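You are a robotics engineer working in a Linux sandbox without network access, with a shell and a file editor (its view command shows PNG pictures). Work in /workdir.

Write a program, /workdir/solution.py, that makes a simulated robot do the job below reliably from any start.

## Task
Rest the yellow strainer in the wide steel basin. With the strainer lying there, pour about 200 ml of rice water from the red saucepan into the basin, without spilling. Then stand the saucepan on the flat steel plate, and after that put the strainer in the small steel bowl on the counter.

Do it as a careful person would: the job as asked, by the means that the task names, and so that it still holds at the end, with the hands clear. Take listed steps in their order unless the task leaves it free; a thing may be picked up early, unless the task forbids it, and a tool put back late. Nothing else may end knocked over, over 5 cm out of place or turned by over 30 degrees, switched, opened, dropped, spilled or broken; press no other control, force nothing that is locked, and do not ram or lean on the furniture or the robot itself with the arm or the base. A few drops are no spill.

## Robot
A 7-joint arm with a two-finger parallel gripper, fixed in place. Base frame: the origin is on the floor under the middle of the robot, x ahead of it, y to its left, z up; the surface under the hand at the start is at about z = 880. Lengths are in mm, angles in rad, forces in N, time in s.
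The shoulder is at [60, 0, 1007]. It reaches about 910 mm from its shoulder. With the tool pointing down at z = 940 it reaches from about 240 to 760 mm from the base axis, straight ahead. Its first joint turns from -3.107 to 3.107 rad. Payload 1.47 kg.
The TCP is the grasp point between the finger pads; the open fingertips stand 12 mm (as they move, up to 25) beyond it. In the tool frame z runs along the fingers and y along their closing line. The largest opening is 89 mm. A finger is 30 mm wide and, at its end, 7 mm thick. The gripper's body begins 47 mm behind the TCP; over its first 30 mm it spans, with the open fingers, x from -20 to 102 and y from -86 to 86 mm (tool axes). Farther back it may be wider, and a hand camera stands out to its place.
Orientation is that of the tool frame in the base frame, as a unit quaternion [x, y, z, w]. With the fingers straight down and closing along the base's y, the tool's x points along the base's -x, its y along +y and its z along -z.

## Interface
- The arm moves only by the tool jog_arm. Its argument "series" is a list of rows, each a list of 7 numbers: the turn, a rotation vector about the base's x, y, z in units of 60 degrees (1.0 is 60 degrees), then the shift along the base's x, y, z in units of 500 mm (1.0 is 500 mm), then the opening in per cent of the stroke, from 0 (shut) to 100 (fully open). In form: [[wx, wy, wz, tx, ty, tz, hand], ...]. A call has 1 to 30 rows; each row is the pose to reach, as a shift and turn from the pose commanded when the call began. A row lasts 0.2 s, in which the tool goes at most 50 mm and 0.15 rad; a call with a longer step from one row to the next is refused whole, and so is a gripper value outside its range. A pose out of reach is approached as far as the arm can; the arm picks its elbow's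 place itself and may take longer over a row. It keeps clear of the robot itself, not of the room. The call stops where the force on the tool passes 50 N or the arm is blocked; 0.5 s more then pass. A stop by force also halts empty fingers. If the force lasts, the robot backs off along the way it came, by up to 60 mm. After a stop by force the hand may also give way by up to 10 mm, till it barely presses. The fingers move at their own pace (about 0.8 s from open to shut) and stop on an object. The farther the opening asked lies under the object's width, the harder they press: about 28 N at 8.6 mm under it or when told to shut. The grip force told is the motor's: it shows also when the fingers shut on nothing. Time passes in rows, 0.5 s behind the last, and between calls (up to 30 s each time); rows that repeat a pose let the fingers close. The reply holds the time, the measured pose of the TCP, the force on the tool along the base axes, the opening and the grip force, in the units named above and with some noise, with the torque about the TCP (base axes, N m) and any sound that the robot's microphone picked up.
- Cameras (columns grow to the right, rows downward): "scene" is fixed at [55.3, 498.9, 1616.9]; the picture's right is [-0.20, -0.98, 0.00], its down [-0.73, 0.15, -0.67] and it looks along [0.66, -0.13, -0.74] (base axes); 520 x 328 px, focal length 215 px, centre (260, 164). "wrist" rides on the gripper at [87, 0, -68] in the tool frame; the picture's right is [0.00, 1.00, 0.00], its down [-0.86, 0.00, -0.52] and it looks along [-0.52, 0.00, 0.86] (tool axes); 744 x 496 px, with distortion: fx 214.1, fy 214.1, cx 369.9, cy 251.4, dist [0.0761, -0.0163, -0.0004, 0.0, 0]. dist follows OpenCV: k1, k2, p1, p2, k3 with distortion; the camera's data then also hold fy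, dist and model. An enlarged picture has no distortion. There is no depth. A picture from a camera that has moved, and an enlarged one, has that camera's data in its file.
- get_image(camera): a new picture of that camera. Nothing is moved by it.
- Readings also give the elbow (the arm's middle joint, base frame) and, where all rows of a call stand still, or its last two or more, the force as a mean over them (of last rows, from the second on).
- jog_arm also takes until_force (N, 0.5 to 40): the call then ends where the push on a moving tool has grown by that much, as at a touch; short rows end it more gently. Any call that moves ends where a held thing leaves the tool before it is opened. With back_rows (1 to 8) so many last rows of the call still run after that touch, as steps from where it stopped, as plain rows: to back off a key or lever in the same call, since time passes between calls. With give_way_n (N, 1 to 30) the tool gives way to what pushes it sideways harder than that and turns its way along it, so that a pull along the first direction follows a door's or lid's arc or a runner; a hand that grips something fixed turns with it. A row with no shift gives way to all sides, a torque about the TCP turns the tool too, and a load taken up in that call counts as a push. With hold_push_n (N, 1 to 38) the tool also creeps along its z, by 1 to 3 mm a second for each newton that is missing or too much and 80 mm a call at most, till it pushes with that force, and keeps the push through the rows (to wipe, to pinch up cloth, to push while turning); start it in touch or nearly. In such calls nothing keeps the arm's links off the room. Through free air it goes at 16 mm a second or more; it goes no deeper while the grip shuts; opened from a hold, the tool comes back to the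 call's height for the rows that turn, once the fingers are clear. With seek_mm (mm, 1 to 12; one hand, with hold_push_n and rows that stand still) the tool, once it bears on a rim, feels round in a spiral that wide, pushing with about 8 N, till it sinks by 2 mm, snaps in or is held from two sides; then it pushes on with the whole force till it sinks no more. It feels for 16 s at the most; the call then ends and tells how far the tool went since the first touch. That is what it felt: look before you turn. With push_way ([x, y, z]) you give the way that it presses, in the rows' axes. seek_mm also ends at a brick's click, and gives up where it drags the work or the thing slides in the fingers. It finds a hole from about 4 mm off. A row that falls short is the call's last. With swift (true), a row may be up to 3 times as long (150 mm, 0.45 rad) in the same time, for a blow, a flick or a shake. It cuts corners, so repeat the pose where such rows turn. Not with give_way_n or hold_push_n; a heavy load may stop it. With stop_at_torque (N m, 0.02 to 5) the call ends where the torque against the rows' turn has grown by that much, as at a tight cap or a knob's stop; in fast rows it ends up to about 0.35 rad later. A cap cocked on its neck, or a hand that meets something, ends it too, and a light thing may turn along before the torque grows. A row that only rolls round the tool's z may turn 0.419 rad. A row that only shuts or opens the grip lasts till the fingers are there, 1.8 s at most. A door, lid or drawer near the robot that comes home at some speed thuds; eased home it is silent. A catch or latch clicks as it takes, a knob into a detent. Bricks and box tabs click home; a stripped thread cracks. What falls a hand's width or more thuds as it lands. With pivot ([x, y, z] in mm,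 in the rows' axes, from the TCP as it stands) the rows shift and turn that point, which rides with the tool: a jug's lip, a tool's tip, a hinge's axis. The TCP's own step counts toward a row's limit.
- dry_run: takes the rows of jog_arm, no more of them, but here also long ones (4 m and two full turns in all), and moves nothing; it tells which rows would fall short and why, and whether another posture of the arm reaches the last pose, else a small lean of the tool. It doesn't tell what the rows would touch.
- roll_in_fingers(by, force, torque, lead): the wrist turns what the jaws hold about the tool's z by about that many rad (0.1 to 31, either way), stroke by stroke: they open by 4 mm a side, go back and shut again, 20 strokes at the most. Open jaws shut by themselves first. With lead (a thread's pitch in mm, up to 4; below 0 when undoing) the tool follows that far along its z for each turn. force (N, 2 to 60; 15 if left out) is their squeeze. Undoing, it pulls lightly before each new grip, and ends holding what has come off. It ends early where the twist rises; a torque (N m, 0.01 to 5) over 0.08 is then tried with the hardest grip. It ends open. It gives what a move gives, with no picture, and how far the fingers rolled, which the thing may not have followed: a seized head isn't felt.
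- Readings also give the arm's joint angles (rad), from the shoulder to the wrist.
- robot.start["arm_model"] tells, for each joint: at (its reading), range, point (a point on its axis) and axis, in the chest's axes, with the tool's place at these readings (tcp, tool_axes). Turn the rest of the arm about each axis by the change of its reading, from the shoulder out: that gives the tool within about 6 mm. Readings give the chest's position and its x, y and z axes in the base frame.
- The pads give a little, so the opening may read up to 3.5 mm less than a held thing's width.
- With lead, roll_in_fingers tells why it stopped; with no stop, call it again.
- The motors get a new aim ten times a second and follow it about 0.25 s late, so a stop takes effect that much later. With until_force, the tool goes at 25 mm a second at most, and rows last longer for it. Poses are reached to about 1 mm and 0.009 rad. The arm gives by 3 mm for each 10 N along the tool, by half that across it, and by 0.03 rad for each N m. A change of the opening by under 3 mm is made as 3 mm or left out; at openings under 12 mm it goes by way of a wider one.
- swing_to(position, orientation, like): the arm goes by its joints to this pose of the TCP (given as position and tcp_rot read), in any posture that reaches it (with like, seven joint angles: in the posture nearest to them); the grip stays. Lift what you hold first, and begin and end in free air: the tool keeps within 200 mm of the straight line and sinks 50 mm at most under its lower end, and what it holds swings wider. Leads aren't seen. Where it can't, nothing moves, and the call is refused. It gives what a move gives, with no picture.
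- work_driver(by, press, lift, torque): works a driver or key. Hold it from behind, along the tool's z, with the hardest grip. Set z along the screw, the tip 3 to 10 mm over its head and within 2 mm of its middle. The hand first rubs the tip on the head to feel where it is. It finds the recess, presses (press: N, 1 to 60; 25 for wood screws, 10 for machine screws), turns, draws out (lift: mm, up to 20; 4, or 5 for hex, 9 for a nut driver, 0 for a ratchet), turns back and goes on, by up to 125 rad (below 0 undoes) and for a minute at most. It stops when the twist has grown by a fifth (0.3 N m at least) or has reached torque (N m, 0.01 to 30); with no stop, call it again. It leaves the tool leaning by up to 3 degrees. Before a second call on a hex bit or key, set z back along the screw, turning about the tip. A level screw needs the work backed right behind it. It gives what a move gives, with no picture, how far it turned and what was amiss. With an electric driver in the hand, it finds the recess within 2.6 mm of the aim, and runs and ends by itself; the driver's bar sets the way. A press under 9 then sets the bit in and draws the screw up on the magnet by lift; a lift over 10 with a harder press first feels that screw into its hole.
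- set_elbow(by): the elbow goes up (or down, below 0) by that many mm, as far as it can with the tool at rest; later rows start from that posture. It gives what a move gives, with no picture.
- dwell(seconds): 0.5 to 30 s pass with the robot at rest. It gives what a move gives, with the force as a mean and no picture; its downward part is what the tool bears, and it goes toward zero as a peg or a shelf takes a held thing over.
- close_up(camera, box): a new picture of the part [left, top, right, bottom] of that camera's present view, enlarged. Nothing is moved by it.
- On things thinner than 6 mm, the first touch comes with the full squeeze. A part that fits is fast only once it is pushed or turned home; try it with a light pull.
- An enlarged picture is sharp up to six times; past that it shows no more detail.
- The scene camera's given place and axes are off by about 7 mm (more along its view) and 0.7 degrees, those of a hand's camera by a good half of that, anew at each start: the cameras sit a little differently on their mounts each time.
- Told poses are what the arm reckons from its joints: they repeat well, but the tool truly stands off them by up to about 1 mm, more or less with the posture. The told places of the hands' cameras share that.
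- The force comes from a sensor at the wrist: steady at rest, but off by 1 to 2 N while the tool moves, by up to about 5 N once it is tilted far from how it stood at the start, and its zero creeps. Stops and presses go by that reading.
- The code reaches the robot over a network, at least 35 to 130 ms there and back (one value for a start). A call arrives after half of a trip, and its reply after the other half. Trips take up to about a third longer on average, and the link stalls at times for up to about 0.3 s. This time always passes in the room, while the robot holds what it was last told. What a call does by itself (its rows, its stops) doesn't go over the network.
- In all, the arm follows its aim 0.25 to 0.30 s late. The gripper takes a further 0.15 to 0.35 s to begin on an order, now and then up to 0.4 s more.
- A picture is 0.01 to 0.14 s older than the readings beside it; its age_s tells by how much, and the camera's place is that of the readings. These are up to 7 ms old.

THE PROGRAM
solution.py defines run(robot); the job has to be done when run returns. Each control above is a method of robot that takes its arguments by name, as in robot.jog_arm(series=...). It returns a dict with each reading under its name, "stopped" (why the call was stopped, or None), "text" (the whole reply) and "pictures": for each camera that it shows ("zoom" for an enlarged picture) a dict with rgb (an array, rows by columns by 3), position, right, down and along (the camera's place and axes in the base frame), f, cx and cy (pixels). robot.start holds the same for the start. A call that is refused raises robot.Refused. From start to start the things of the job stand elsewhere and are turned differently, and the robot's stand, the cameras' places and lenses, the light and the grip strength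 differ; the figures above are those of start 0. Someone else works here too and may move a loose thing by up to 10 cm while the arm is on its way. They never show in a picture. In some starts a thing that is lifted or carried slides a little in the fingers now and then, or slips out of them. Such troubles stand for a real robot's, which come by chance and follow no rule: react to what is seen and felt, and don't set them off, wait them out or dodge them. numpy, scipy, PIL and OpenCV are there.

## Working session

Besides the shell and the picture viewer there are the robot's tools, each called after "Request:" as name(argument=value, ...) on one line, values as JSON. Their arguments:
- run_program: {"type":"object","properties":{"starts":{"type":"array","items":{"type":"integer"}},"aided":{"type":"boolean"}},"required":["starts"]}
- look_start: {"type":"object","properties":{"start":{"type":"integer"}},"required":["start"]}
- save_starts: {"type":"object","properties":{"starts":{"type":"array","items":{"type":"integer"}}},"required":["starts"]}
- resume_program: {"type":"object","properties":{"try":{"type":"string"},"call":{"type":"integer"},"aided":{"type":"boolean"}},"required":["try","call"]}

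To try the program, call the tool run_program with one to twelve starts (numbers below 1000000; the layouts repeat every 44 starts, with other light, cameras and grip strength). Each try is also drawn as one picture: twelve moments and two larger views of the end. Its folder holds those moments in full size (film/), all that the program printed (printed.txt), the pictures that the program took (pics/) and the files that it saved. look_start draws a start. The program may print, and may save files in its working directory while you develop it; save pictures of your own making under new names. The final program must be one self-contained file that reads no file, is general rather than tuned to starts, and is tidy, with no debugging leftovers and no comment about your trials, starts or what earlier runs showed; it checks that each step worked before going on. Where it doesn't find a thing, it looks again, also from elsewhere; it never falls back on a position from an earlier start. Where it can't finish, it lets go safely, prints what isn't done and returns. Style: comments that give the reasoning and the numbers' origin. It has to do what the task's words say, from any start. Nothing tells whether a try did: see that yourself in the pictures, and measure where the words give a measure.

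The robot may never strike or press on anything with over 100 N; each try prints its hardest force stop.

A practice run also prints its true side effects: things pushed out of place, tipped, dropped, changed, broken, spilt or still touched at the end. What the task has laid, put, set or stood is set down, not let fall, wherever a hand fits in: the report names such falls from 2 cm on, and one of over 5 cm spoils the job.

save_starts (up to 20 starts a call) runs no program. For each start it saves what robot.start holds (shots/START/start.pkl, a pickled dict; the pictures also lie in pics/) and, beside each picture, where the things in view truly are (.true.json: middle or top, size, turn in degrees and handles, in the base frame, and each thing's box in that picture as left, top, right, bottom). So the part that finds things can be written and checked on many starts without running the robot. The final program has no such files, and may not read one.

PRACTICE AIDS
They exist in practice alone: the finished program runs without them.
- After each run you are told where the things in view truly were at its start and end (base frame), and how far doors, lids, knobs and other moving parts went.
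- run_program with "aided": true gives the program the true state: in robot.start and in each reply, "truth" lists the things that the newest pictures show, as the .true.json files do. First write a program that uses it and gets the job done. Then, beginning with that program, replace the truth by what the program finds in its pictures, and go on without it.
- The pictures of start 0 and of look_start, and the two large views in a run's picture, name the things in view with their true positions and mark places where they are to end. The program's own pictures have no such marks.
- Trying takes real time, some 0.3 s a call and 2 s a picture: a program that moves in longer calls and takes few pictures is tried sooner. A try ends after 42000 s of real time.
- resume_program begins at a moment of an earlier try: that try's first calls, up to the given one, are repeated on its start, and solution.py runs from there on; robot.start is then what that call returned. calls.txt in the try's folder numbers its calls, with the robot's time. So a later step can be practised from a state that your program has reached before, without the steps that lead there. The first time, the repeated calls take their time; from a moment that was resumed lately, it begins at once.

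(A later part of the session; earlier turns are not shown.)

```bash
cd /workdir && wc -l src/*.py && cat dev/build.sh && cat src/00_head.py src/10_geom.py src/20_kin.py
```

```text
   43 src/00_head.py
  128 src/10_geom.py
   86 src/20_kin.py
  106 src/30_arm.py
  221 src/40_view.py
  222 src/45_things.py
   75 src/50_room.py
  160 src/60_plan.py
  187 src/65_eyes.py
  180 src/70_job.py
 1408 total
#!/bin/bash
# build.sh [extra files...]: src parts (+ dev extras) -> solution.py
cd /workdir; python3 - "$@" <<'P'
import glob,sys
parts=[open(f).read().strip('\n') for f in sorted(glob.glob('src/*.py'))+sys.argv[1:]]
open('solution.py','w').write('\n\n\n'.join(parts)+'\n')
P
python3 -m py_compile solution.py && wc -l solution.py
import cv2
import numpy as np
from scipy.spatial.transform import Rotation

COUNTER = 880.0
SHOULDER = np.array([60.0, 0.0, 1007.0])
STROKE = 89.0
STRETCHED = 0.40
ARM_RADIUS = 65.0
HAND_POINTS = np.array([[0, 0, 25], [102, 0, -47], [102, 0, -90], [0, 86, -55], [0, -86, -55], [-40, 0, -60], [-45, 0, -150], [45, 0, -150],[0,50,-150],[0,-50,-150]], float)
BRISK = (48.0, 0.14)
from collections import namedtuple
Vessel = namedtuple("Vessel", "name radius height")
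BASIN = Vessel("steel basin", 101.7, 78.5)
BOWL = Vessel("steel bowl", 68.5, 53.0)
PLATE = Vessel("steel plate", 106.5, 19.0)
PAN = Vessel("saucepan", 80.5, 75.0)
from scipy.optimize import least_squares, minimize
FLOOR = 4.0
CUP_FOOT, STRAINER_TIP, HANDLE_THICKNESS = 28.0, 152.0, 5.0
HANDLE_RISE = ([85, 130, 175, 232], [67, 76, 82, 83])
STRAINER = Vessel("strainer", 41.0, 40.0)
LOOP_TIP = 66.0
PAN_OUTSIDE = ([0, 68, 75], [71, 75, 80.5])
PAN_PINCH = [72.0, 0.0, 61.0]
PAN_HANG = np.radians(11)
MAP_LOW, MAP_HIGH, MAP_CELL = (-200, -900), (1100, 1000), 4.0
TRAVEL = 1010.0
LEAST_SLACK = 0.05
GENTLE = (28.0, 0.09)
OPENING = {STRAINER: 48.0, PAN: 33.0}
GRIPPED = {STRAINER: 25.0, PAN: 10.0}
MOVED = 125.0
TRIES = 5
HANDLE_HALF_WIDTH = ([58, 80, 125, 138], [12.4, 11.8, 13.1, 12.9])
PAN_INSIDE = (71.5, 3.0, (76.0, 73.0))
EMPTY_PAN = 3.5
WANTED = 200.0
NEWTON_PER_ML = 0.00981
WEIGHING_TILT = np.radians(14)
ROW = 0.2
USUAL_FILL = 480.0
CREEP = (8.0, 0.05)
# ---------------------------------------------------------------- frames

X, Y, Z = np.eye(3)
DOWN = np.diag([1.0, -1.0, -1.0, 1.0])      # fingers down, camera side toward +x


class Trouble(Exception):
    """A step did not work; the text says why."""


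def shift(v):
    T = np.eye(4)
    T[:3, 3] = v
    return T


def turn(rotvec):
    T = np.eye(4)
    T[:3, :3] = Rotation.from_rotvec(rotvec).as_matrix()
    return T


def apply(T, points):
    """Points (..., 3) given in the frame T, in T's parent frame; T may be a stack."""
    points = np.asarray(points, float)
    if T.ndim == 2:
        return points @ T[:3, :3].T + T[:3, 3]
    return points @ np.swapaxes(T[..., :3, :3], -1, -2) + T[..., None, :3, 3]


def standing(xy, heading=0.0, z=COUNTER):
    """The frame of an upright thing."""
    return shift([xy[0], xy[1], z]) @ turn(heading * Z)


def heading_of(T):
    return np.arctan2(T[1, 0], T[0, 0])


def tilt_of(T):
    return np.arccos(np.clip(T[2, 2], -1, 1))


def angle_between(A, B):
    return np.arccos(np.clip((np.trace(A[:3, :3].T @ B[:3, :3]) - 1) / 2, -1, 1))


def wrap(angle):
    return (angle + np.pi) % (2 * np.pi) - np.pi


def circle(radius, z=0.0, n=72):
    a = np.arange(n) * 2 * np.pi / n
    return np.stack([radius * np.cos(a), radius * np.sin(a), np.full(n, float(z))], -1)


def segment(a, b, n):
    return np.linspace(np.asarray(a, float), np.asarray(b, float), n)


def polar(point):
    """Azimuth and distance of a point, seen from above the shoulder."""
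    dx, dy = point[0] - SHOULDER[0], point[1] - SHOULDER[1]
    return np.arctan2(dy, dx), np.hypot(dx, dy)


def to_arm_terms(T):
    """Tool poses as (azimuth, radius, z, twist against the azimuth, two leans).

    A straight line in these terms goes round the robot, never winds the last joint
    through its gap, and keeps a level load level.
    """
    dx, dy = T[..., 0, 3] - SHOULDER[0], T[..., 1, 3] - SHOULDER[1]
    azimuth = np.arctan2(dy, dx)
    R = T[..., :3, :3] @ DOWN[:3, :3]
    heading = np.arctan2(R[..., 1, 0] - R[..., 0, 1], R[..., 0, 0] + R[..., 1, 1])
    lean = (Rotation.from_rotvec(-heading[..., None] * Z) * Rotation.from_matrix(R)).as_rotvec()
    return np.stack([azimuth, np.hypot(dx, dy), T[..., 2, 3], wrap(heading - azimuth),
                     lean[..., 0], lean[..., 1]], -1)


def from_arm_terms(terms):
    azimuth, radius, z, twist, lean_x, lean_y = np.moveaxis(terms, -1, 0)
    R = (Rotation.from_rotvec((azimuth + twist)[..., None] * Z)
         * Rotation.from_rotvec(np.stack([lean_x, lean_y, 0 * z], -1))).as_matrix()
    T = np.zeros(z.shape + (4, 4))
    T[..., :3, :3] = R @ DOWN[:3, :3]
    T[..., 0, 3] = SHOULDER[0] + radius * np.cos(azimuth)
    T[..., 1, 3] = SHOULDER[1] + radius * np.sin(azimuth)
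    T[..., 2, 3], T[..., 3, 3] = z, 1
    return T


def line(A, B):
    """The straight way between two poses, as a function of fractions from 0 to 1."""
    rotvec = Rotation.from_matrix(B[:3, :3] @ A[:3, :3].T).as_rotvec()

    def way(fractions):
        T = np.tile(np.eye(4), (len(fractions), 1, 1))
        T[:, :3, :3] = Rotation.from_rotvec(np.outer(fractions, rotvec)).as_matrix() @ A[:3, :3]
        T[:, :3, 3] = A[:3, 3] + np.outer(fractions, B[:3, 3] - A[:3, 3])
        return T
    return way


def arc(A, B):
    """The way round the robot between two poses, as a function of fractions."""
    a, b = to_arm_terms(A), to_arm_terms(B)
    return lambda fractions: from_arm_terms(a + np.outer(fractions, b - a))


def through(knots, places):
    """Poses on the straight ways between the knots; a place of 1.5 is halfway from the second to the third."""
    legs = np.minimum(places.astype(int), len(knots) - 2)
    return np.concatenate([line(knots[i], knots[i + 1])([place - i]) for i, place in zip(legs, places)])


def steps_needed(way, mm, rad):
    """How many even steps keep each one under these sizes."""
    T = way(np.linspace(0, 1, 13))
    length = np.linalg.norm(np.diff(T[:, :3, 3], axis=0), axis=1).max() * 12
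    angle = max(angle_between(A, B) for A, B in zip(T, T[1:])) * 12
    return max(1, int(np.ceil(max(length / mm, angle / rad))))


def sampled(ways, mm=45.0, rad=0.2):
    return np.concatenate([way(np.linspace(0, 1, steps_needed(way, mm, rad) + 1)[1:])
                           for way in ways])
# ---------------------------------------------------------------- the arm's reach

class Kinematics:
    """The arm as robot.start describes it; every method works on stacks of postures."""

    def __init__(self, start):
        model = start["arm_model"]
        chest = np.array(start["chest axes"]).T
        origin = np.array(start["chest position"])
        self.zero = np.array(model["at"])
        self.limits = np.array(model["range"])
        self.limits[3, 0] = STRETCHED
        self.points = np.array(model["point"]) @ chest.T + origin
        axes = np.array(model["axis"]) @ chest.T
        self.axes = axes / np.linalg.norm(axes, axis=1, keepdims=True)
        self.cross = [np.cross(np.eye(3), axis) for axis in self.axes]
        self.tool = shift(chest @ model["tcp"] + origin)
        self.tool[:3, :3] = Rotation.from_matrix(chest @ np.array(model["tool_axes"]).T).as_matrix()

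    def forward(self, q):
        """Tool poses, and a point on and the direction of each joint's axis."""
        T = np.tile(np.eye(4), (len(q), 1, 1))
        points, axes = np.empty((2, len(q), 7, 3))
        for i, K in enumerate(self.cross):
            points[:, i] = T[:, :3, :3] @ self.points[i] + T[:, :3, 3]
            axes[:, i] = T[:, :3, :3] @ self.axes[i]
            angle = (q[:, i] - self.zero[i])[:, None, None]
            T[:, :3, :3] = T[:, :3, :3] @ (np.eye(3) + np.sin(angle) * K + (1 - np.cos(angle)) * K @ K)
            T[:, :3, 3] = points[:, i] - T[:, :3, :3] @ self.points[i]
        return T @ self.tool, points, axes

    def step(self, q, goals, rounds=2):
        """Least joint motion toward the goals, which is how the robot follows rows."""
        for _ in range(rounds):
            T, points, axes = self.forward(q)
            # 300 mm, a link's length, makes shifts and turns comparable.
            move = (goals[:, :3, 3] - T[:, :3, 3]) / 300
            spin = np.cross(T[:, :3, :3], goals[:, :3, :3], axis=1).sum(2) / 2
            J = np.concatenate([np.cross(axes, T[:, None, :3, 3] - points) / 300, axes], 2)
            error = np.concatenate([move, spin], 1)[..., None]
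            change = (J @ np.linalg.solve(np.swapaxes(J, 1, 2) @ J + 1e-3 * np.eye(6), error))[..., 0]
            q = q + change / np.maximum(1, np.abs(change).max(1, keepdims=True) / 0.5)
            q[:, 3] = np.maximum(q[:, 3], STRETCHED + 0.02)
        return q

    def natural(self, goals):
        """Elbow-up postures for these poses, led there from the middle of the reach."""
        terms = to_arm_terms(goals)
        q = np.tile([0.0, 0.0, 0.0, 1.6, 0.0, 1.54, 0.0], (len(goals), 1))
        q[:, 0], q[:, 6] = terms[:, 0], -terms[:, 3]
        begin = to_arm_terms(self.forward(q)[0])
        begin[:, 3] = terms[:, 3]
        for fraction in np.linspace(0, 1, 7)[1:]:
            q = self.step(q, from_arm_terms(begin + fraction * (terms - begin)), 1)
        return self.step(q, goals, 3)

    def trace(self, q, poses):
        """The postures that the arm goes through along these poses, from posture q."""
        postures = [np.array([q], float)]
        for T in poses:
            postures.append(self.step(postures[-1], T[None]))
        return np.concatenate(postures[1:])

    def slack(self, q, goals, load=None):
        """How far the postures are from trouble, in rad; 200 mm of clearance counts as 1.

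        load holds points of a carried thing, in the tool frame.
        """
        T, points, _ = self.forward(q)
        joints = np.minimum(q - self.limits[:, 0], self.limits[:, 1] - q).min(1)
        missed = np.linalg.norm(T[:, :3, 3] - goals[:, :3, 3], axis=1) > 4
        hand = apply(T, HAND_POINTS)
        if load is not None:
            hand = np.concatenate([hand, apply(T, load)], 1)
        column = distance_to_segment(hand, SHOULDER - 400 * Z, SHOULDER)
        upper_arm = distance_to_segment(hand, SHOULDER, points[:, 2, None])
        clear = np.minimum(column, upper_arm).min(1) - ARM_RADIUS
        # Elbow and wrist have to stay above what stands on the counter.
        clear = np.minimum(clear, points[:, 3:6, 2].min(1) - ARM_RADIUS - (COUNTER + 90))
        return np.where(missed, -1.0, np.minimum(joints, clear / 200))


def distance_to_segment(points, a, b):
    along = b - a
    t = np.clip(((points - a) * along).sum(-1) / (along * along).sum(-1), 0, 1)
    return np.linalg.norm(points - a - t[..., None] * along, axis=-1)
```

```bash
cd /workdir && cat src/30_arm.py src/40_view.py
```

```text
# ---------------------------------------------------------------- moving

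class Arm:
    """Moves the tool along ways of absolute poses and checks that it got there."""

    def __init__(self, robot):
        self.robot = robot
        self.kinematics = Kinematics(robot.start)
        self.reply = robot.start
        self.pose = self.measured()             # the commanded pose, which rows refer to
        self.opening = STROKE

    def measured(self):
        T = shift(self.reply["position"])
        T[:3, :3] = Rotation.from_quat(self.reply["tcp_rot"]).as_matrix()
        return T

    @property
    def joints(self):
        return np.array(self.reply["joint angles"])

    @property
    def width(self):
        return self.reply["grip_width"]

    def rows(self, poses):
        turns = Rotation.from_matrix(poses[:, :3, :3] @ self.pose[:3, :3].T).as_rotvec() / (np.pi / 3)
        shifts = (poses[:, :3, 3] - self.pose[:3, 3]) / 500
        return np.c_[turns, shifts, np.full(len(poses), 100 * self.opening / STROKE)].tolist()

    def jog(self, poses, **options):
        """One call. Returns None if it ran through, else why it did not."""
        self.reply = self.robot.jog_arm(series=self.rows(poses), **options)
        reached = self.measured()
        short = (np.linalg.norm(reached[:3, 3] - poses[-1, :3, 3]) > 6
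                 or angle_between(reached, poses[-1]) > 0.07)
        why = self.reply["stopped"] or ("fell short" if short else None)
        self.pose = reached if why else poses[-1].copy()
        return why

    def run(self, poses):
        """One row for each pose, in as many calls as that takes."""
        for i in range(0, len(poses), 30):
            why = self.jog(poses[i:i + 30])
            if why:
                raise Trouble(f"a move ended early ({why})")

    def follow(self, ways, pace=BRISK):
        """Run the ways, each call speeding up and slowing down smoothly."""
        for way in ways:
            # A cosine ramp's fastest row is pi/2 times the mean; a call has 30 rows.
            rows = int(np.ceil(steps_needed(way, *pace) * np.pi / 2))
            calls = int(np.ceil(rows / 30))
            ramp = (1 - np.cos(np.linspace(0, np.pi, int(np.ceil(rows / calls)) + 1)[1:])) / 2
            for i in range(calls):
                self.run(way((i + ramp) / calls))

    def move(self, goal, pace=BRISK):
        self.follow([line(self.pose, goal)], pace)

    def feel(self, goal, force, mm=2.0):
        """Creep toward the goal in rows of that many mm; True if a touch ended it."""
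        way = line(self.pose, goal)
        poses = way(np.linspace(0, 1, steps_needed(way, mm, 0.05) + 1)[1:])
        for i in range(0, len(poses), 30):
            why = self.jog(poses[i:i + 30], until_force=force)
            if why == "fell short":
                raise Trouble("a place is out of reach")
            if why:
                return True
        return False

    def grip(self, opening):
        self.opening = opening
        self.jog(self.pose[None])

    def rest(self, seconds):
        self.reply = self.robot.dwell(seconds=seconds)

    def weigh(self, seconds):
        """Stand still; returns the mean downward force on the tool."""
        self.rest(seconds)
        return -self.reply["mean force"][2]

    def slack_along(self, poses, load=None):
        return self.kinematics.slack(self.kinematics.trace(self.joints, poses), poses, load).min()

    def robot_agrees(self, poses):
        """The robot's own check of a way, which knows its true shape and the camera's pole."""
        keep = np.unique(np.linspace(0, len(poses) - 1, 30).round().astype(int))
        try:
            return "would fall short" not in self.robot.dry_run(series=self.rows(poses[keep]))
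        except self.robot.Refused:
            return True                          # too long to be checked in one piece

    def swing(self, goal):
        """Go to the goal by the joints, into the elbow-up posture."""
        try:
            self.reply = self.robot.swing_to(
                position=goal[:3, 3].tolist(),
                orientation=Rotation.from_matrix(goal[:3, :3]).as_quat().tolist(),
                like=self.kinematics.natural(goal[None])[0].tolist())
        except self.robot.Refused:
            return False
        self.pose = self.measured()
        return not self.reply["stopped"]
# ---------------------------------------------------------------- pictures

class View:
    """A picture with its camera, and a mask of the pixels that show the room."""

    def __init__(self, picture):
        self.rgb = np.asarray(picture["rgb"], np.float32)
        self.position = np.asarray(picture["position"], float)
        self.axes = np.array([picture["right"], picture["down"], picture["along"]], float)
        self.focal = np.array([picture["f"], picture.get("fy") or picture["f"]], float)
        self.centre = np.array([picture["cx"], picture["cy"]], float)
        self.dist = np.zeros(5) if picture.get("dist") is None else np.asarray(picture["dist"], float)
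        self.free = np.ones(self.rgb.shape[:2], np.float32)
        # Green tells steel and the pan's grey lip from both the counter and the red wall;
        # its logarithm makes edges independent of the light.
        self.light = np.log(self.rgb[..., 1] + 12)
        red, green, blue = np.moveaxis(self.rgb, -1, 0)
        self.yellow = (np.minimum(red, green) - blue) / (green + 40)
        self.red = (red - green) / (red + green + 40)

    def correct(self, error):
        """Apply a mounting error: a shift and a turn, both in the camera's own axes."""
        self.position = self.position + error[:3] @ self.axes
        self.axes = Rotation.from_rotvec(error[3:]).as_matrix() @ self.axes

    def project(self, points):
        """Pixels of base-frame points; those behind or far beside the camera land outside."""
        local = (np.asarray(points, float) - self.position) @ self.axes.T
        depth = np.maximum(local[..., 2], 1e-3)
        x, y = local[..., 0] / depth, local[..., 1] / depth
        k1, k2, p1, p2, k3 = self.dist
        r2 = np.minimum(x * x + y * y, 4.0)      # the lens model folds back beyond this
        gain = 1 + r2 * (k1 + r2 * (k2 + r2 * k3))
        if self.dist.any():
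            x, y = (x * gain + 2 * p1 * x * y + p2 * (r2 + 2 * x * x),
                    y * gain + 2 * p2 * x * y + p1 * (r2 + 2 * y * y))
        return np.clip(np.stack([x, y], -1) * self.focal + self.centre - 0.5, -5000, 5000)

    def sample(self, points, *images):
        """Each image's values at the points, and last whether the point is in sight."""
        uv = self.project(points).astype(np.float32)
        flat = uv.reshape(-1, 2)
        flat = np.pad(flat, ((0, -len(flat) % 1000), (0, 0))).reshape(-1, 1000, 2)
        count, shape = uv[..., 0].size, uv.shape[:-1]
        values = [cv2.remap(image, flat, None, cv2.INTER_LINEAR, borderMode=cv2.BORDER_REPLICATE)
                  for image in images]
        values.append(cv2.remap(self.free, flat, None, cv2.INTER_LINEAR) > 0.99)
        return [value.ravel()[:count].reshape(shape) for value in values]

    def hide(self, corners, margin):
        """Mask the convex body with these corners, grown by that many mm at its distance."""
        pairs = np.linspace(corners[:, None], corners[None], 5).reshape(-1, 3)
        pairs = pairs[(pairs - self.position) @ self.axes[2] > 5]
        if len(pairs) < 3:
            return
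        hull = cv2.convexHull(self.project(pairs).round().astype(np.int32))
        grow = margin * self.focal[0] / np.linalg.norm(corners.mean(0) - self.position)
        cv2.fillConvexPoly(self.free, hull, 0)
        cv2.polylines(self.free, [hull], True, 0, max(1, int(2 * grow)))

    def hide_hand(self, tool, width):
        """Mask the fingers, their links and the gripper's body."""
        def body(*outline, half=16):
            return apply(tool, [(x, y, z) for y, z in outline for x in (-half, half)])

        inner, tip = width / 2, fingertip(width)
        for side in (1, -1):
            self.hide(body((side * inner, tip), (side * (inner + 8), tip),
                           (side * inner, tip - 50), (side * (inner + 15), tip - 50)), 5)
            self.hide(body((side * (inner + 3), tip - 45), (side * (inner + 22), tip - 45),
                           (side * 10, -80), (side * (inner + 45), -70), half=18), 5)
        self.hide(body((-55, -49), (55, -49), (-55, -90), (55, -90), half=38), 1)


def fingertip(width):
    """How far the fingertips stand beyond the TCP: 24.3 mm shut (by touch), 12 mm open."""
    return 24.3 - 12.3 * (width / STROKE) ** 2


def grid(low, high, z, step):
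    x, y = np.meshgrid(np.arange(low[0], high[0], step), np.arange(low[1], high[1], step))
    return np.stack([x, y, np.full_like(x, z)], -1)


def rim_scores(views, vessel, low, high, step=2.0):
    """For each place between low and high, the share of a vessel's rim that shows there.

    Every rim is lighter inside than out, so the picture's slope points at its middle.
    """
    n = int(vessel.radius / step) + 3
    plane = grid(np.subtract(low, n * step), np.add(high, n * step), COUNTER + vessel.height, step)
    x, y = np.meshgrid(np.arange(-n, n + 1.0), np.arange(-n, n + 1.0))
    distance = np.hypot(x, y) + 1e-9
    ring = np.maximum(0, 1 - np.abs(distance - vessel.radius / step))
    ring /= ring.sum()
    total, sight = 0, 0
    for view in views:
        light, seen = view.sample(plane, view.light)
        seen = cv2.erode(seen.astype(np.float32), np.ones((5, 5)))
        light = cv2.GaussianBlur(light, (0, 0), 1.0)
        gx, gy = (cv2.Sobel(light, cv2.CV_32F, *order) / (8 * step) for order in ((1, 0), (0, 1)))
        weight = seen / (np.hypot(gx, gy) + 0.03)        # strong edges all count alike
        score = -(cv2.filter2D(gx * weight, -1, ring * x / distance)
                  + cv2.filter2D(gy * weight, -1, ring * y / distance))
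        if len(views) > 1:                               # views disagree by the camera's error
            score = 0.9 * cv2.dilate(score, np.ones((5, 5))) + 0.1 * score
        total, sight = total + score, sight + cv2.filter2D(seen, -1, ring)
    inner = np.s_[n:-n, n:-n]
    return plane[inner][..., :2], (total / (sight + 0.25))[inner]


def find_edges(view, image, points, normals, reach, either=False):
    """Along each normal, where the image falls most steeply: offset in mm, and by what share.

    With either, a rise counts as well.
    """
    offsets = np.arange(-reach - 1.5, reach + 1.51, 0.25)
    values, seen = view.sample(points[:, None] + offsets[:, None] * normals[:, None], image)
    values = cv2.GaussianBlur(values, (0, 0), sigmaX=2, sigmaY=0.01)
    before, after = values[:, :-12], values[:, 12:]
    falls = np.abs(before - after) if either else before - after
    best = falls.argmax(1)
    rows = np.arange(len(points))
    share = falls[rows, best] / (np.maximum(before, after)[rows, best] + 12)
    inside = seen.all(1) & (best > 0) & (best < before.shape[1] - 1)
    return offsets[6:-6][best], np.where(inside, share, 0)


def across_sight(eye, points, normals):
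    """The normals of a flat outline, turned about it till they are square to the line of sight."""
    across = np.cross(np.cross(Z, normals), points - eye)
    across *= np.sign((across * normals).sum(-1, keepdims=True))
    return across / np.linalg.norm(across, axis=-1, keepdims=True)


def robust_fit(A, b, scale, prior):
    """Least squares that gives up on points a few scales off; also returns the inliers."""
    weight = np.ones(len(b))
    for width in (8, 4, 2, 1, 1, 1):
        solution = np.linalg.solve(A.T @ (A * weight[:, None]) + np.diag(prior), A.T @ (b * weight))
        weight = 1 / (1 + ((b - A @ solution) / (scale * width)) ** 2) ** 2
    return solution, np.abs(b - A @ solution) < 2 * scale


def fit_rim(view, vessel, centre, reach=6):
    """A rim's middle and its edge points; None unless enough of the right circle shows."""
    normals = circle(1.0, n=120)
    radius = vessel.radius
    for reach in (reach, 4, 3):
        points = np.r_[centre, COUNTER + vessel.height] + radius * normals
        offsets, falls = find_edges(view, view.rgb[..., 1], points, normals, reach)
        good = np.flatnonzero(falls > 0.1)
        if len(good) < 35:
            return None
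        A = np.c_[normals[good, :2], np.ones(len(good))]
        change, inliers = robust_fit(A, offsets[good], 0.8, prior=[1e-3, 1e-3, 3.0])
        centre, radius = centre + change[:2], radius + change[2]
    in_sight = view.sample(points)[0].sum()
    if inliers.sum() < max(35, 0.55 * in_sight) or abs(radius / vessel.radius - 1) > 0.05:
        return None
    return centre, (points + offsets[:, None] * normals)[good[inliers]]


def rule_out(places, scores, vessel, others):
    """No two vessels share a place; a round floor inside a bigger one isn't a rim."""
    for other, place in others.items():
        scores[np.linalg.norm(places - place, axis=-1) < vessel.radius + other.radius - 60] = -1


def find_rim(view, vessel, near, reach, others=None):
    """A vessel within reach (mm) of a place, as fit_rim gives it."""
    places, scores = rim_scores([view], vessel, near - reach, near + reach)
    rule_out(places, scores, vessel, others or {})
    fits = []
    for _ in range(3):                                   # a glint can outscore the rim
        peak = places.reshape(-1, 2)[scores.argmax()]
        scores[np.linalg.norm(places - peak, axis=-1) < 8] = -1
        fits.append(fit_rim(view, vessel, peak))
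    return max(filter(None, fits), key=lambda fit: len(fit[1]), default=None)


def find_vessels(views):
    """The places of those vessels whose rims show in these views.

    The plainest rim goes first, and rules its place out for the rest.
    """
    places = {}
    for vessel in (BASIN, PLATE, PAN, BOWL):
        spots, scores = rim_scores(views, vessel, MAP_LOW, MAP_HIGH, 3.0)
        rule_out(spots, scores, vessel, places)
        for _ in range(3):
            peak = spots.reshape(-1, 2)[scores.argmax()]
            scores[np.linalg.norm(spots - peak, axis=-1) < 30] = -1
            if any(find_rim(view, vessel, peak, 16) for view in views):
                places[vessel] = peak
                break
    return places


def mounting_error(views, places):
    """The hand camera's error that makes the rims agree between the views."""
    vessels, sightings = list(places), []
    for view in views:
        for i, vessel in enumerate(vessels):
            found = find_rim(view, vessel, places[vessel], 20)
            if found:
                sightings.append((view, i, (found[1][::3] - view.position) @ view.axes.T))

    def misfit(unknowns):
        error, things = unknowns[:6], unknowns[6:].reshape(-1, 3)
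        spin = Rotation.from_rotvec(error[3:]).as_matrix()
        # The priors are the stated mounting errors; an edge shows within a mm of its rim.
        out = [error / ([5.0] * 3 + [0.008] * 3), things[:, 2] / 0.3, things[:, :2].ravel() / 50]
        for view, i, rays in sightings:
            eye, rays = view.position + error[:3] @ view.axes, rays @ spin @ view.axes
            hits = eye[:2] + rays[:, :2] * (COUNTER + vessels[i].height - eye[2]) / rays[:, 2:]
            out.append(np.linalg.norm(hits - places[vessels[i]] - things[i, :2], axis=1)
                       - vessels[i].radius - things[i, 2])
        return np.concatenate(out)

    return least_squares(misfit, np.zeros(6 + 3 * len(vessels)), loss="soft_l1", x_scale="jac").x[:6]
```

```bash
cd /workdir && cat src/45_things.py src/50_room.py
```

```text
# ---------------------------------------------------------------- the strainer and the pan

def strainer_outline():
    """Points and outward normals of the strainer's flat top.

    Its frame sits in the middle of the cup's mouth, x along the handle.
    """
    cup = circle(1.0, n=48)
    cup = cup[np.abs(cup[:, 1]) > 0.5]                   # handle and loop cover the rest
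    end = circle(1.0, n=14)
    tip, loop = end[end[:, 0] > 0.3], end[end[:, 0] < -0.3]
    points = [STRAINER.radius * cup, 13 * tip + (STRAINER_TIP - 13) * X, 13 * loop - 53 * X]
    normals = [cup, tip, loop]
    for side in (1, -1):
        along = np.linspace(58, 138, 14)
        points.append(np.c_[along, side * np.interp(along, *HANDLE_HALF_WIDTH), 0 * along])
        normals.append(np.tile(side * Y, (14, 1)))
    return np.concatenate(points), np.concatenate(normals)


def strainer_frames(xy, headings, z, tilts):
    """Strainer frames with the handle raised by the tilts; the arguments broadcast."""
    x, y, headings, z, tilts = np.broadcast_arrays(xy[..., 0], xy[..., 1], headings, z, tilts)
    T = np.tile(np.eye(4), (x.size, 1, 1))
    T[:, :3, :3] = Rotation.from_euler("ZY", np.c_[headings.ravel(), -tilts.ravel()]).as_matrix()
    T[:, :3, 3] = np.c_[x.ravel(), y.ravel(), z.ravel()]
    return T


def resting_in(vessel, centre, xy, headings):
    """Frames of the strainer lying in a vessel.

    Its cup is on the floor and its handle on the rim, unless the loop reaches the rim
    too: then it hangs level.
    """
    offset = xy - centre
    along = offset[..., 0] * np.cos(headings) + offset[..., 1] * np.sin(headings)
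    half_chord = np.sqrt(np.maximum((vessel.radius - 3) ** 2 - (offset ** 2).sum(-1) + along ** 2, 0))
    rim, tilts = vessel.height + HANDLE_THICKNESS, 0.2
    for _ in range(8):
        mouth = FLOOR + STRAINER.height * np.cos(tilts) + CUP_FOOT * np.sin(tilts)
        tilts = np.arctan2(np.maximum(rim - mouth, 0), np.maximum(half_chord - along, 45))
    hangs = (half_chord + along < LOOP_TIP - 2) & (rim > mouth)
    return strainer_frames(xy, headings, COUNTER + np.where(hangs, rim, mouth), np.where(hangs, 0, tilts))


def strainer_scores(view, frames):
    """How well each frame puts yellow inside the outline and none outside; 1 is perfect."""
    points, normals = strainer_outline()
    yellow = cv2.GaussianBlur(np.clip((view.yellow - 0.08) / 0.16, 0, 1), (0, 0), 1.0)
    gap = np.clip(np.linalg.norm(frames[0, :3, 3] - view.position) / 80, 1.5, 4)     # about 3 pixels
    inside, seen = view.sample(apply(frames, points - gap * normals), yellow)
    outside, seen_too = view.sample(apply(frames, points + 1.5 * gap * normals), yellow)
    seen &= seen_too
    return ((inside - outside) * seen).sum(1) / (seen.sum(1) + 6)


def fit_strainer(view, frames, freedom):
    """The best of these frames, refined on the outline; None if the outline isn't there.

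    freedom: how far the refining may shift (mm) and turn (rad) it, in its own axes.
    """
    frame = frames[strainer_scores(view, frames).argmax()]
    points, normals = strainer_outline()
    yellow = np.maximum(view.yellow, 0) * (view.rgb[..., 1] + 40)    # linear, so blur shifts no edge
    freedom, moved = np.r_[freedom, 0.5], np.zeros(7)                # the last: glare widens it
    for reach in (9, 5, 3, 3):
        offsets, falls = find_edges(view, yellow, apply(frame, points), normals @ frame[:3, :3].T, reach)
        good = falls > 0.2
        if good.sum() < 16:
            return None
        # A point that moves shows where its ray from the camera meets the top's plane.
        rays = points - apply(np.linalg.inv(frame), view.position)
        effect = normals - Z * ((normals * rays).sum(1) / rays[:, 2])[:, None]
        A = np.c_[effect, np.cross(points, effect), np.ones(len(points))][good]
        total, inliers = robust_fit(A, offsets[good] + A[:, :6] @ moved[:6], 0.9, 2.0 / freedom ** 2)
        frame = frame @ shift((total - moved)[:3]) @ turn((total - moved)[3:6])
        moved = total
    in_sight = view.sample(apply(frame, points))[0].sum()
    return frame if inliers.sum() >= max(16, 0.5 * in_sight) else None


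def spread(centre, reach, step, turns=48):
    """Places round a centre, and headings, shaped to broadcast against each other."""
    places = grid(centre - reach, centre + reach + 1, 0.0, step)[..., :2].reshape(-1, 1, 2)
    return places, np.arange(turns) * 2 * np.pi / turns


def find_strainer_on_counter(view, low, high):
    """The strainer's frame where it stands on the counter between low and high, or None."""
    plane = grid(low, high, COUNTER + STRAINER.height, 3.0)
    yellow, red, seen = view.sample(plane, view.yellow, view.red)
    blobs = ((yellow > 0.15) & (red < 0.08) & seen).astype(np.uint8)
    _, _, stats, middles = cv2.connectedComponentsWithStats(blobs)
    for i in 1 + np.argsort(-stats[1:, cv2.CC_STAT_AREA])[:3]:
        if stats[i, cv2.CC_STAT_AREA] * 9 < 2500:        # the whole top has about 7000 mm2
            break
        places, headings = spread(np.add(low, 3.0 * middles[i]), 48, 6.0)
        frame = fit_strainer(view, strainer_frames(places, headings, COUNTER + STRAINER.height, 0.0),
                             [20, 20, 1.5, 0.015, 0.015, 0.3])
        if frame is not None:
            return frame
    return None


def find_strainer_anywhere(views):
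    frames = (find_strainer_on_counter(view, MAP_LOW, MAP_HIGH) for view in views[::-1])
    return next((frame for frame in frames if frame is not None), None)


def find_strainer_in(view, vessel, centre):
    places, headings = spread(centre, vessel.radius - 45, 5.0)
    return fit_strainer(view, resting_in(vessel, centre, places, headings), [20, 20, 3, 0.05, 0.04, 0.3])


def handle_scores(view, centre, foot):
    """For headings a degree apart, the evidence that the pan's handle points there."""
    frames = strainer_frames(centre, np.radians(np.arange(360)), COUNTER + foot, 0.0)
    light = cv2.medianBlur(view.light, 3)
    blue = cv2.medianBlur(np.log((view.rgb[..., 2] + 12) / (view.rgb[..., 0] + 12)), 3)

    def strips(radii, half, gap):
        """Light and blueness on the handle and on either side, for each heading and radius."""
        heights = np.interp(radii, *HANDLE_RISE)
        lanes = np.array([-gap - 3, -gap, -half, 0, half, gap, gap + 3])
        points = np.stack(np.broadcast_arrays(radii[:, None], lanes, heights[:, None]), -1)
        values = view.sample(apply(frames, points.reshape(-1, 3)), light, blue)
        lights, blues, seen = (v.reshape(360, len(radii), 7) for v in values)
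        return [[v[..., 2:5].mean(-1) - v[..., side].mean(-1) for side in (np.s_[:2], np.s_[5:])]
                for v in (lights, blues)], lights[..., 2:5].mean(-1), seen.all(-1)

    # The steel bracket is lighter than both its sides; the grip is dark and bluish.
    (steps, _), _, seen = strips(np.arange(84.0, 93, 2), 5, 14)
    bracket = (np.clip(np.minimum(*steps), 0, 1) * seen).mean(1)
    (steps, tints), level, seen = strips(np.arange(102.0, 222, 4), 6, 16)
    marks = np.clip(np.minimum(*tints) / 0.08, -0.5, 1) + np.clip(np.minimum(*np.abs(steps)) / 0.3, 0, 1)
    return bracket + (marks * seen * (level < np.log(170))).mean(1)


def find_pan(view, near, reach, others, foot):
    """The pan's frame (middle of its foot, x along the handle), or None."""
    found = find_rim(view, PAN._replace(height=PAN.height + foot), near, reach, others)
    if not found:
        return None
    scores = handle_scores(view, found[0], foot)
    best = scores.argmax()
    away = np.abs(wrap(np.radians(np.arange(360) - best))) > 0.3
    if scores[best] < 0.6 or scores[best] < 1.4 * scores[away].max():
        return None
    return standing(found[0], np.radians(best), COUNTER + foot)


def nudged(frame, pivot, spans, counts):
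    """Frames on a grid of shifts along and turns about the pivot frame's x, y and z."""
    axes = [np.linspace(low, high, n) for (low, high), n in zip(spans, counts)]
    moves = np.stack(np.meshgrid(*axes), -1).reshape(-1, 6)
    T = np.tile(np.eye(4), (len(moves), 1, 1))
    T[:, :3, :3], T[:, :3, 3] = Rotation.from_rotvec(moves[:, 3:]).as_matrix(), moves[:, :3]
    return frame @ pivot @ T @ np.linalg.inv(pivot)


def pan_scores(view, frames, gap):
    """How well each frame fits the pan seen from close by: about 2 if it does, 0 if not.

    On the near side the red wall shows between lip and foot. Elsewhere the lip is faint,
    but greener than whatever lies behind it.
    """
    red = cv2.GaussianBlur(view.red, (0, 0), 1.0)
    eye = apply(np.linalg.inv(frames[len(frames) // 2]), view.position)
    normals = circle(1.0, n=90)
    near = normals[normals @ eye > PAN.radius + 8]

    def rise(normals, radius, z, gap, full):
        """The mean rise of redness outward across a circle, as a share of a full step."""
        points = radius * normals + z * Z
        across = gap * across_sight(eye, points, normals)
        inside, seen = view.sample(apply(frames, points - across), red)
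        outside, seen_too = view.sample(apply(frames, points + across), red)
        seen &= seen_too
        return (np.tanh((outside - inside) / full) * seen).sum(1) / (seen.sum(1) + 3)

    lip = PAN.radius, PAN.height - 0.6
    return (rise(near, *lip, gap, 0.4) + 2 * rise(normals, *lip, gap, 0.04)
            - rise(near, PAN_OUTSIDE[1][0], 0, gap + 1, 0.25))


def find_pan_in_hand(view, frame, grasp):
    """The pan's frame in the fingers: it can slide down, droop, and swing about the closing line."""
    pivot = shift(grasp[:3, 3]) @ turn(np.arctan2(grasp[1, 3], grasp[0, 3]) * Z)
    spans = np.outer([3, 0, 14, 0.24, 0.14, 0], [-1, 1])
    frame = frame @ shift(-9 * Z)
    for gap, shrink in ((2.5, 1), (1.8, 0.3), (1.2, 0.12), (1.2, 0.05)):
        frames = nudged(frame, pivot, shrink * spans, [3, 1, 11, 9, 9, 1])
        scores = pan_scores(view, frames, gap)
        frame = frames[scores.argmax()]
    return frame if scores.max() > 1 else None


def find_strainer_in_hand(view, frame, grasp):
    """The strainer's frame in the fingers: it can slide, and swing about the closing line."""
    spans = [(-18, 18), (0, 0), (-12, 6), (0, 0), (-0.6, 0.2), (0, 0)]
    frames = nudged(frame, shift(grasp[:3, 3]), spans, [13, 1, 7, 1, 21, 1])
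    return fit_strainer(view, frames, [6, 2, 3, 0.03, 0.1, 0.03])


def presence(view, thing, frame):
    """How plainly a thing shows within 3 mm of this frame: 0 not at all, about 1 plainly.

    None if too little of that place is in sight to tell.
    """
    frames = nudged(frame, np.eye(4), [(-3, 3)] * 2 + [(0, 0)] * 4, [5, 5, 1, 1, 1, 1])
    if thing is PAN:
        return pan_scores(view, frames, 2.5).max() / 2
    if thing is STRAINER:
        return strainer_scores(view, frames).max()
    normals = circle(1.0, n=120)
    inside, seen = view.sample(apply(frames, (thing.radius - 2) * normals + thing.height * Z), view.light)
    outside, seen_too = view.sample(apply(frames, (thing.radius + 2) * normals + thing.height * Z), view.light)
    seen &= seen_too
    if seen.sum(1).min() < 12:
        return None
    return ((np.tanh((inside - outside) / 0.3) * seen).sum(1) / seen.sum(1)).max()
# ---------------------------------------------------------------- bodies and free room

def hand_body(width):
    """Points on the fingers, their links, the gripper's body and the camera."""
    tip, half = fingertip(width), width / 2
    points = [segment([x, -18, -47], [x, 18, -47], 3) for x in (-20, 20, 60, 102)]
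    for side in (1, -1):
        for x in (-15, 15):
            points.append(segment([x, side * (half + 7), tip], [x, side * (half + 20), -25], 4))
            points.append(segment([x, side * (half + 20), -25], [x, side * (half + 42), -50], 3))
        points.append(segment([-40, side * 50, -60], [-45, side * 50, -150], 3))
        points.append(segment([40, side * 50, -60], [100, side * 25, -90], 3))
    return np.concatenate(points)


def pan_body():
    """Points on the pan's outside, at most 12 mm apart."""
    points = [circle(np.interp(z, *PAN_OUTSIDE), z, 44) for z in np.linspace(0, PAN.height, 8)]
    points += [circle(radius, 0, 36) for radius in (12, 24, 36, 48, 60)]
    radii = np.linspace(PAN.radius, HANDLE_RISE[0][-1], 15)
    for y, drop in ((-11, 0), (11, 0), (0, 14)):
        points.append(np.c_[radii, np.full(15, y), np.interp(radii, *HANDLE_RISE) - drop])
    return np.concatenate(points)


def strainer_body():
    return np.concatenate([strainer_outline()[0], circle(CUP_FOOT, -STRAINER.height, 16)])


BODIES = {STRAINER: strainer_body(), PAN: pan_body(),
          **{vessel: circle(vessel.radius - 2, vessel.height, 120) for vessel in (BASIN, BOWL, PLATE)}}


def displacement(thing, A, B):
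    """How far the farthest point of a thing moves from one frame to the other."""
    return np.linalg.norm(apply(A, BODIES[thing]) - apply(B, BODIES[thing]), axis=1).max()


def disc(radius):
    n = 2 * int(radius / MAP_CELL) + 1
    return cv2.getStructuringElement(cv2.MORPH_ELLIPSE, (n, n))


def map_cells(points):
    """Row and column on the room's maps for each point."""
    last = np.ceil(np.subtract(MAP_HIGH, MAP_LOW) / MAP_CELL) - 1
    cells = np.clip(np.rint((points[..., :2] - MAP_LOW) / MAP_CELL), 0, last).astype(int)
    return cells[..., 1], cells[..., 0]


class Room:
    """How high the job's things stand, seen from above, with 8 mm round them and 4 above."""

    def __init__(self, frames):
        tops = np.full(grid(MAP_LOW, MAP_HIGH, 0.0, MAP_CELL).shape[:2], COUNTER - 10, np.float32)
        for thing, frame in frames.items():
            points = apply(frame, BODIES[thing])
            np.maximum.at(tops, map_cells(points), points[:, 2] + 4)
        self.tops = cv2.dilate(tops, disc(8))
        self.wide = cv2.dilate(tops, disc(32))

    def overlap(self, points):
        """How far each set of points has to rise to be clear; below 0 if it is clear."""
        return (self.tops[map_cells(points)] - points[..., 2]).max(-1)

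    def crowding(self, points):
        """0 for points with room to spare; more for a near miss, and for reaching far out.

        Glasses and bottles stand toward the wall and are hard to see, so everything is
        kept on the robot's side and high where there is a choice.
        """
        wide, z = self.wide[map_cells(points)], points[..., 2]
        near = np.clip((wide + 10 - z) / 20, 0, 1) * (wide > COUNTER)
        out = np.maximum(0, np.linalg.norm(points[..., :2] - SHOULDER[:2], axis=-1) - 620) / 100
        return near.max(-1) + (out * np.interp(z, [TRAVEL - 20, TRAVEL + 250], [1, 0])).max(-1)
```

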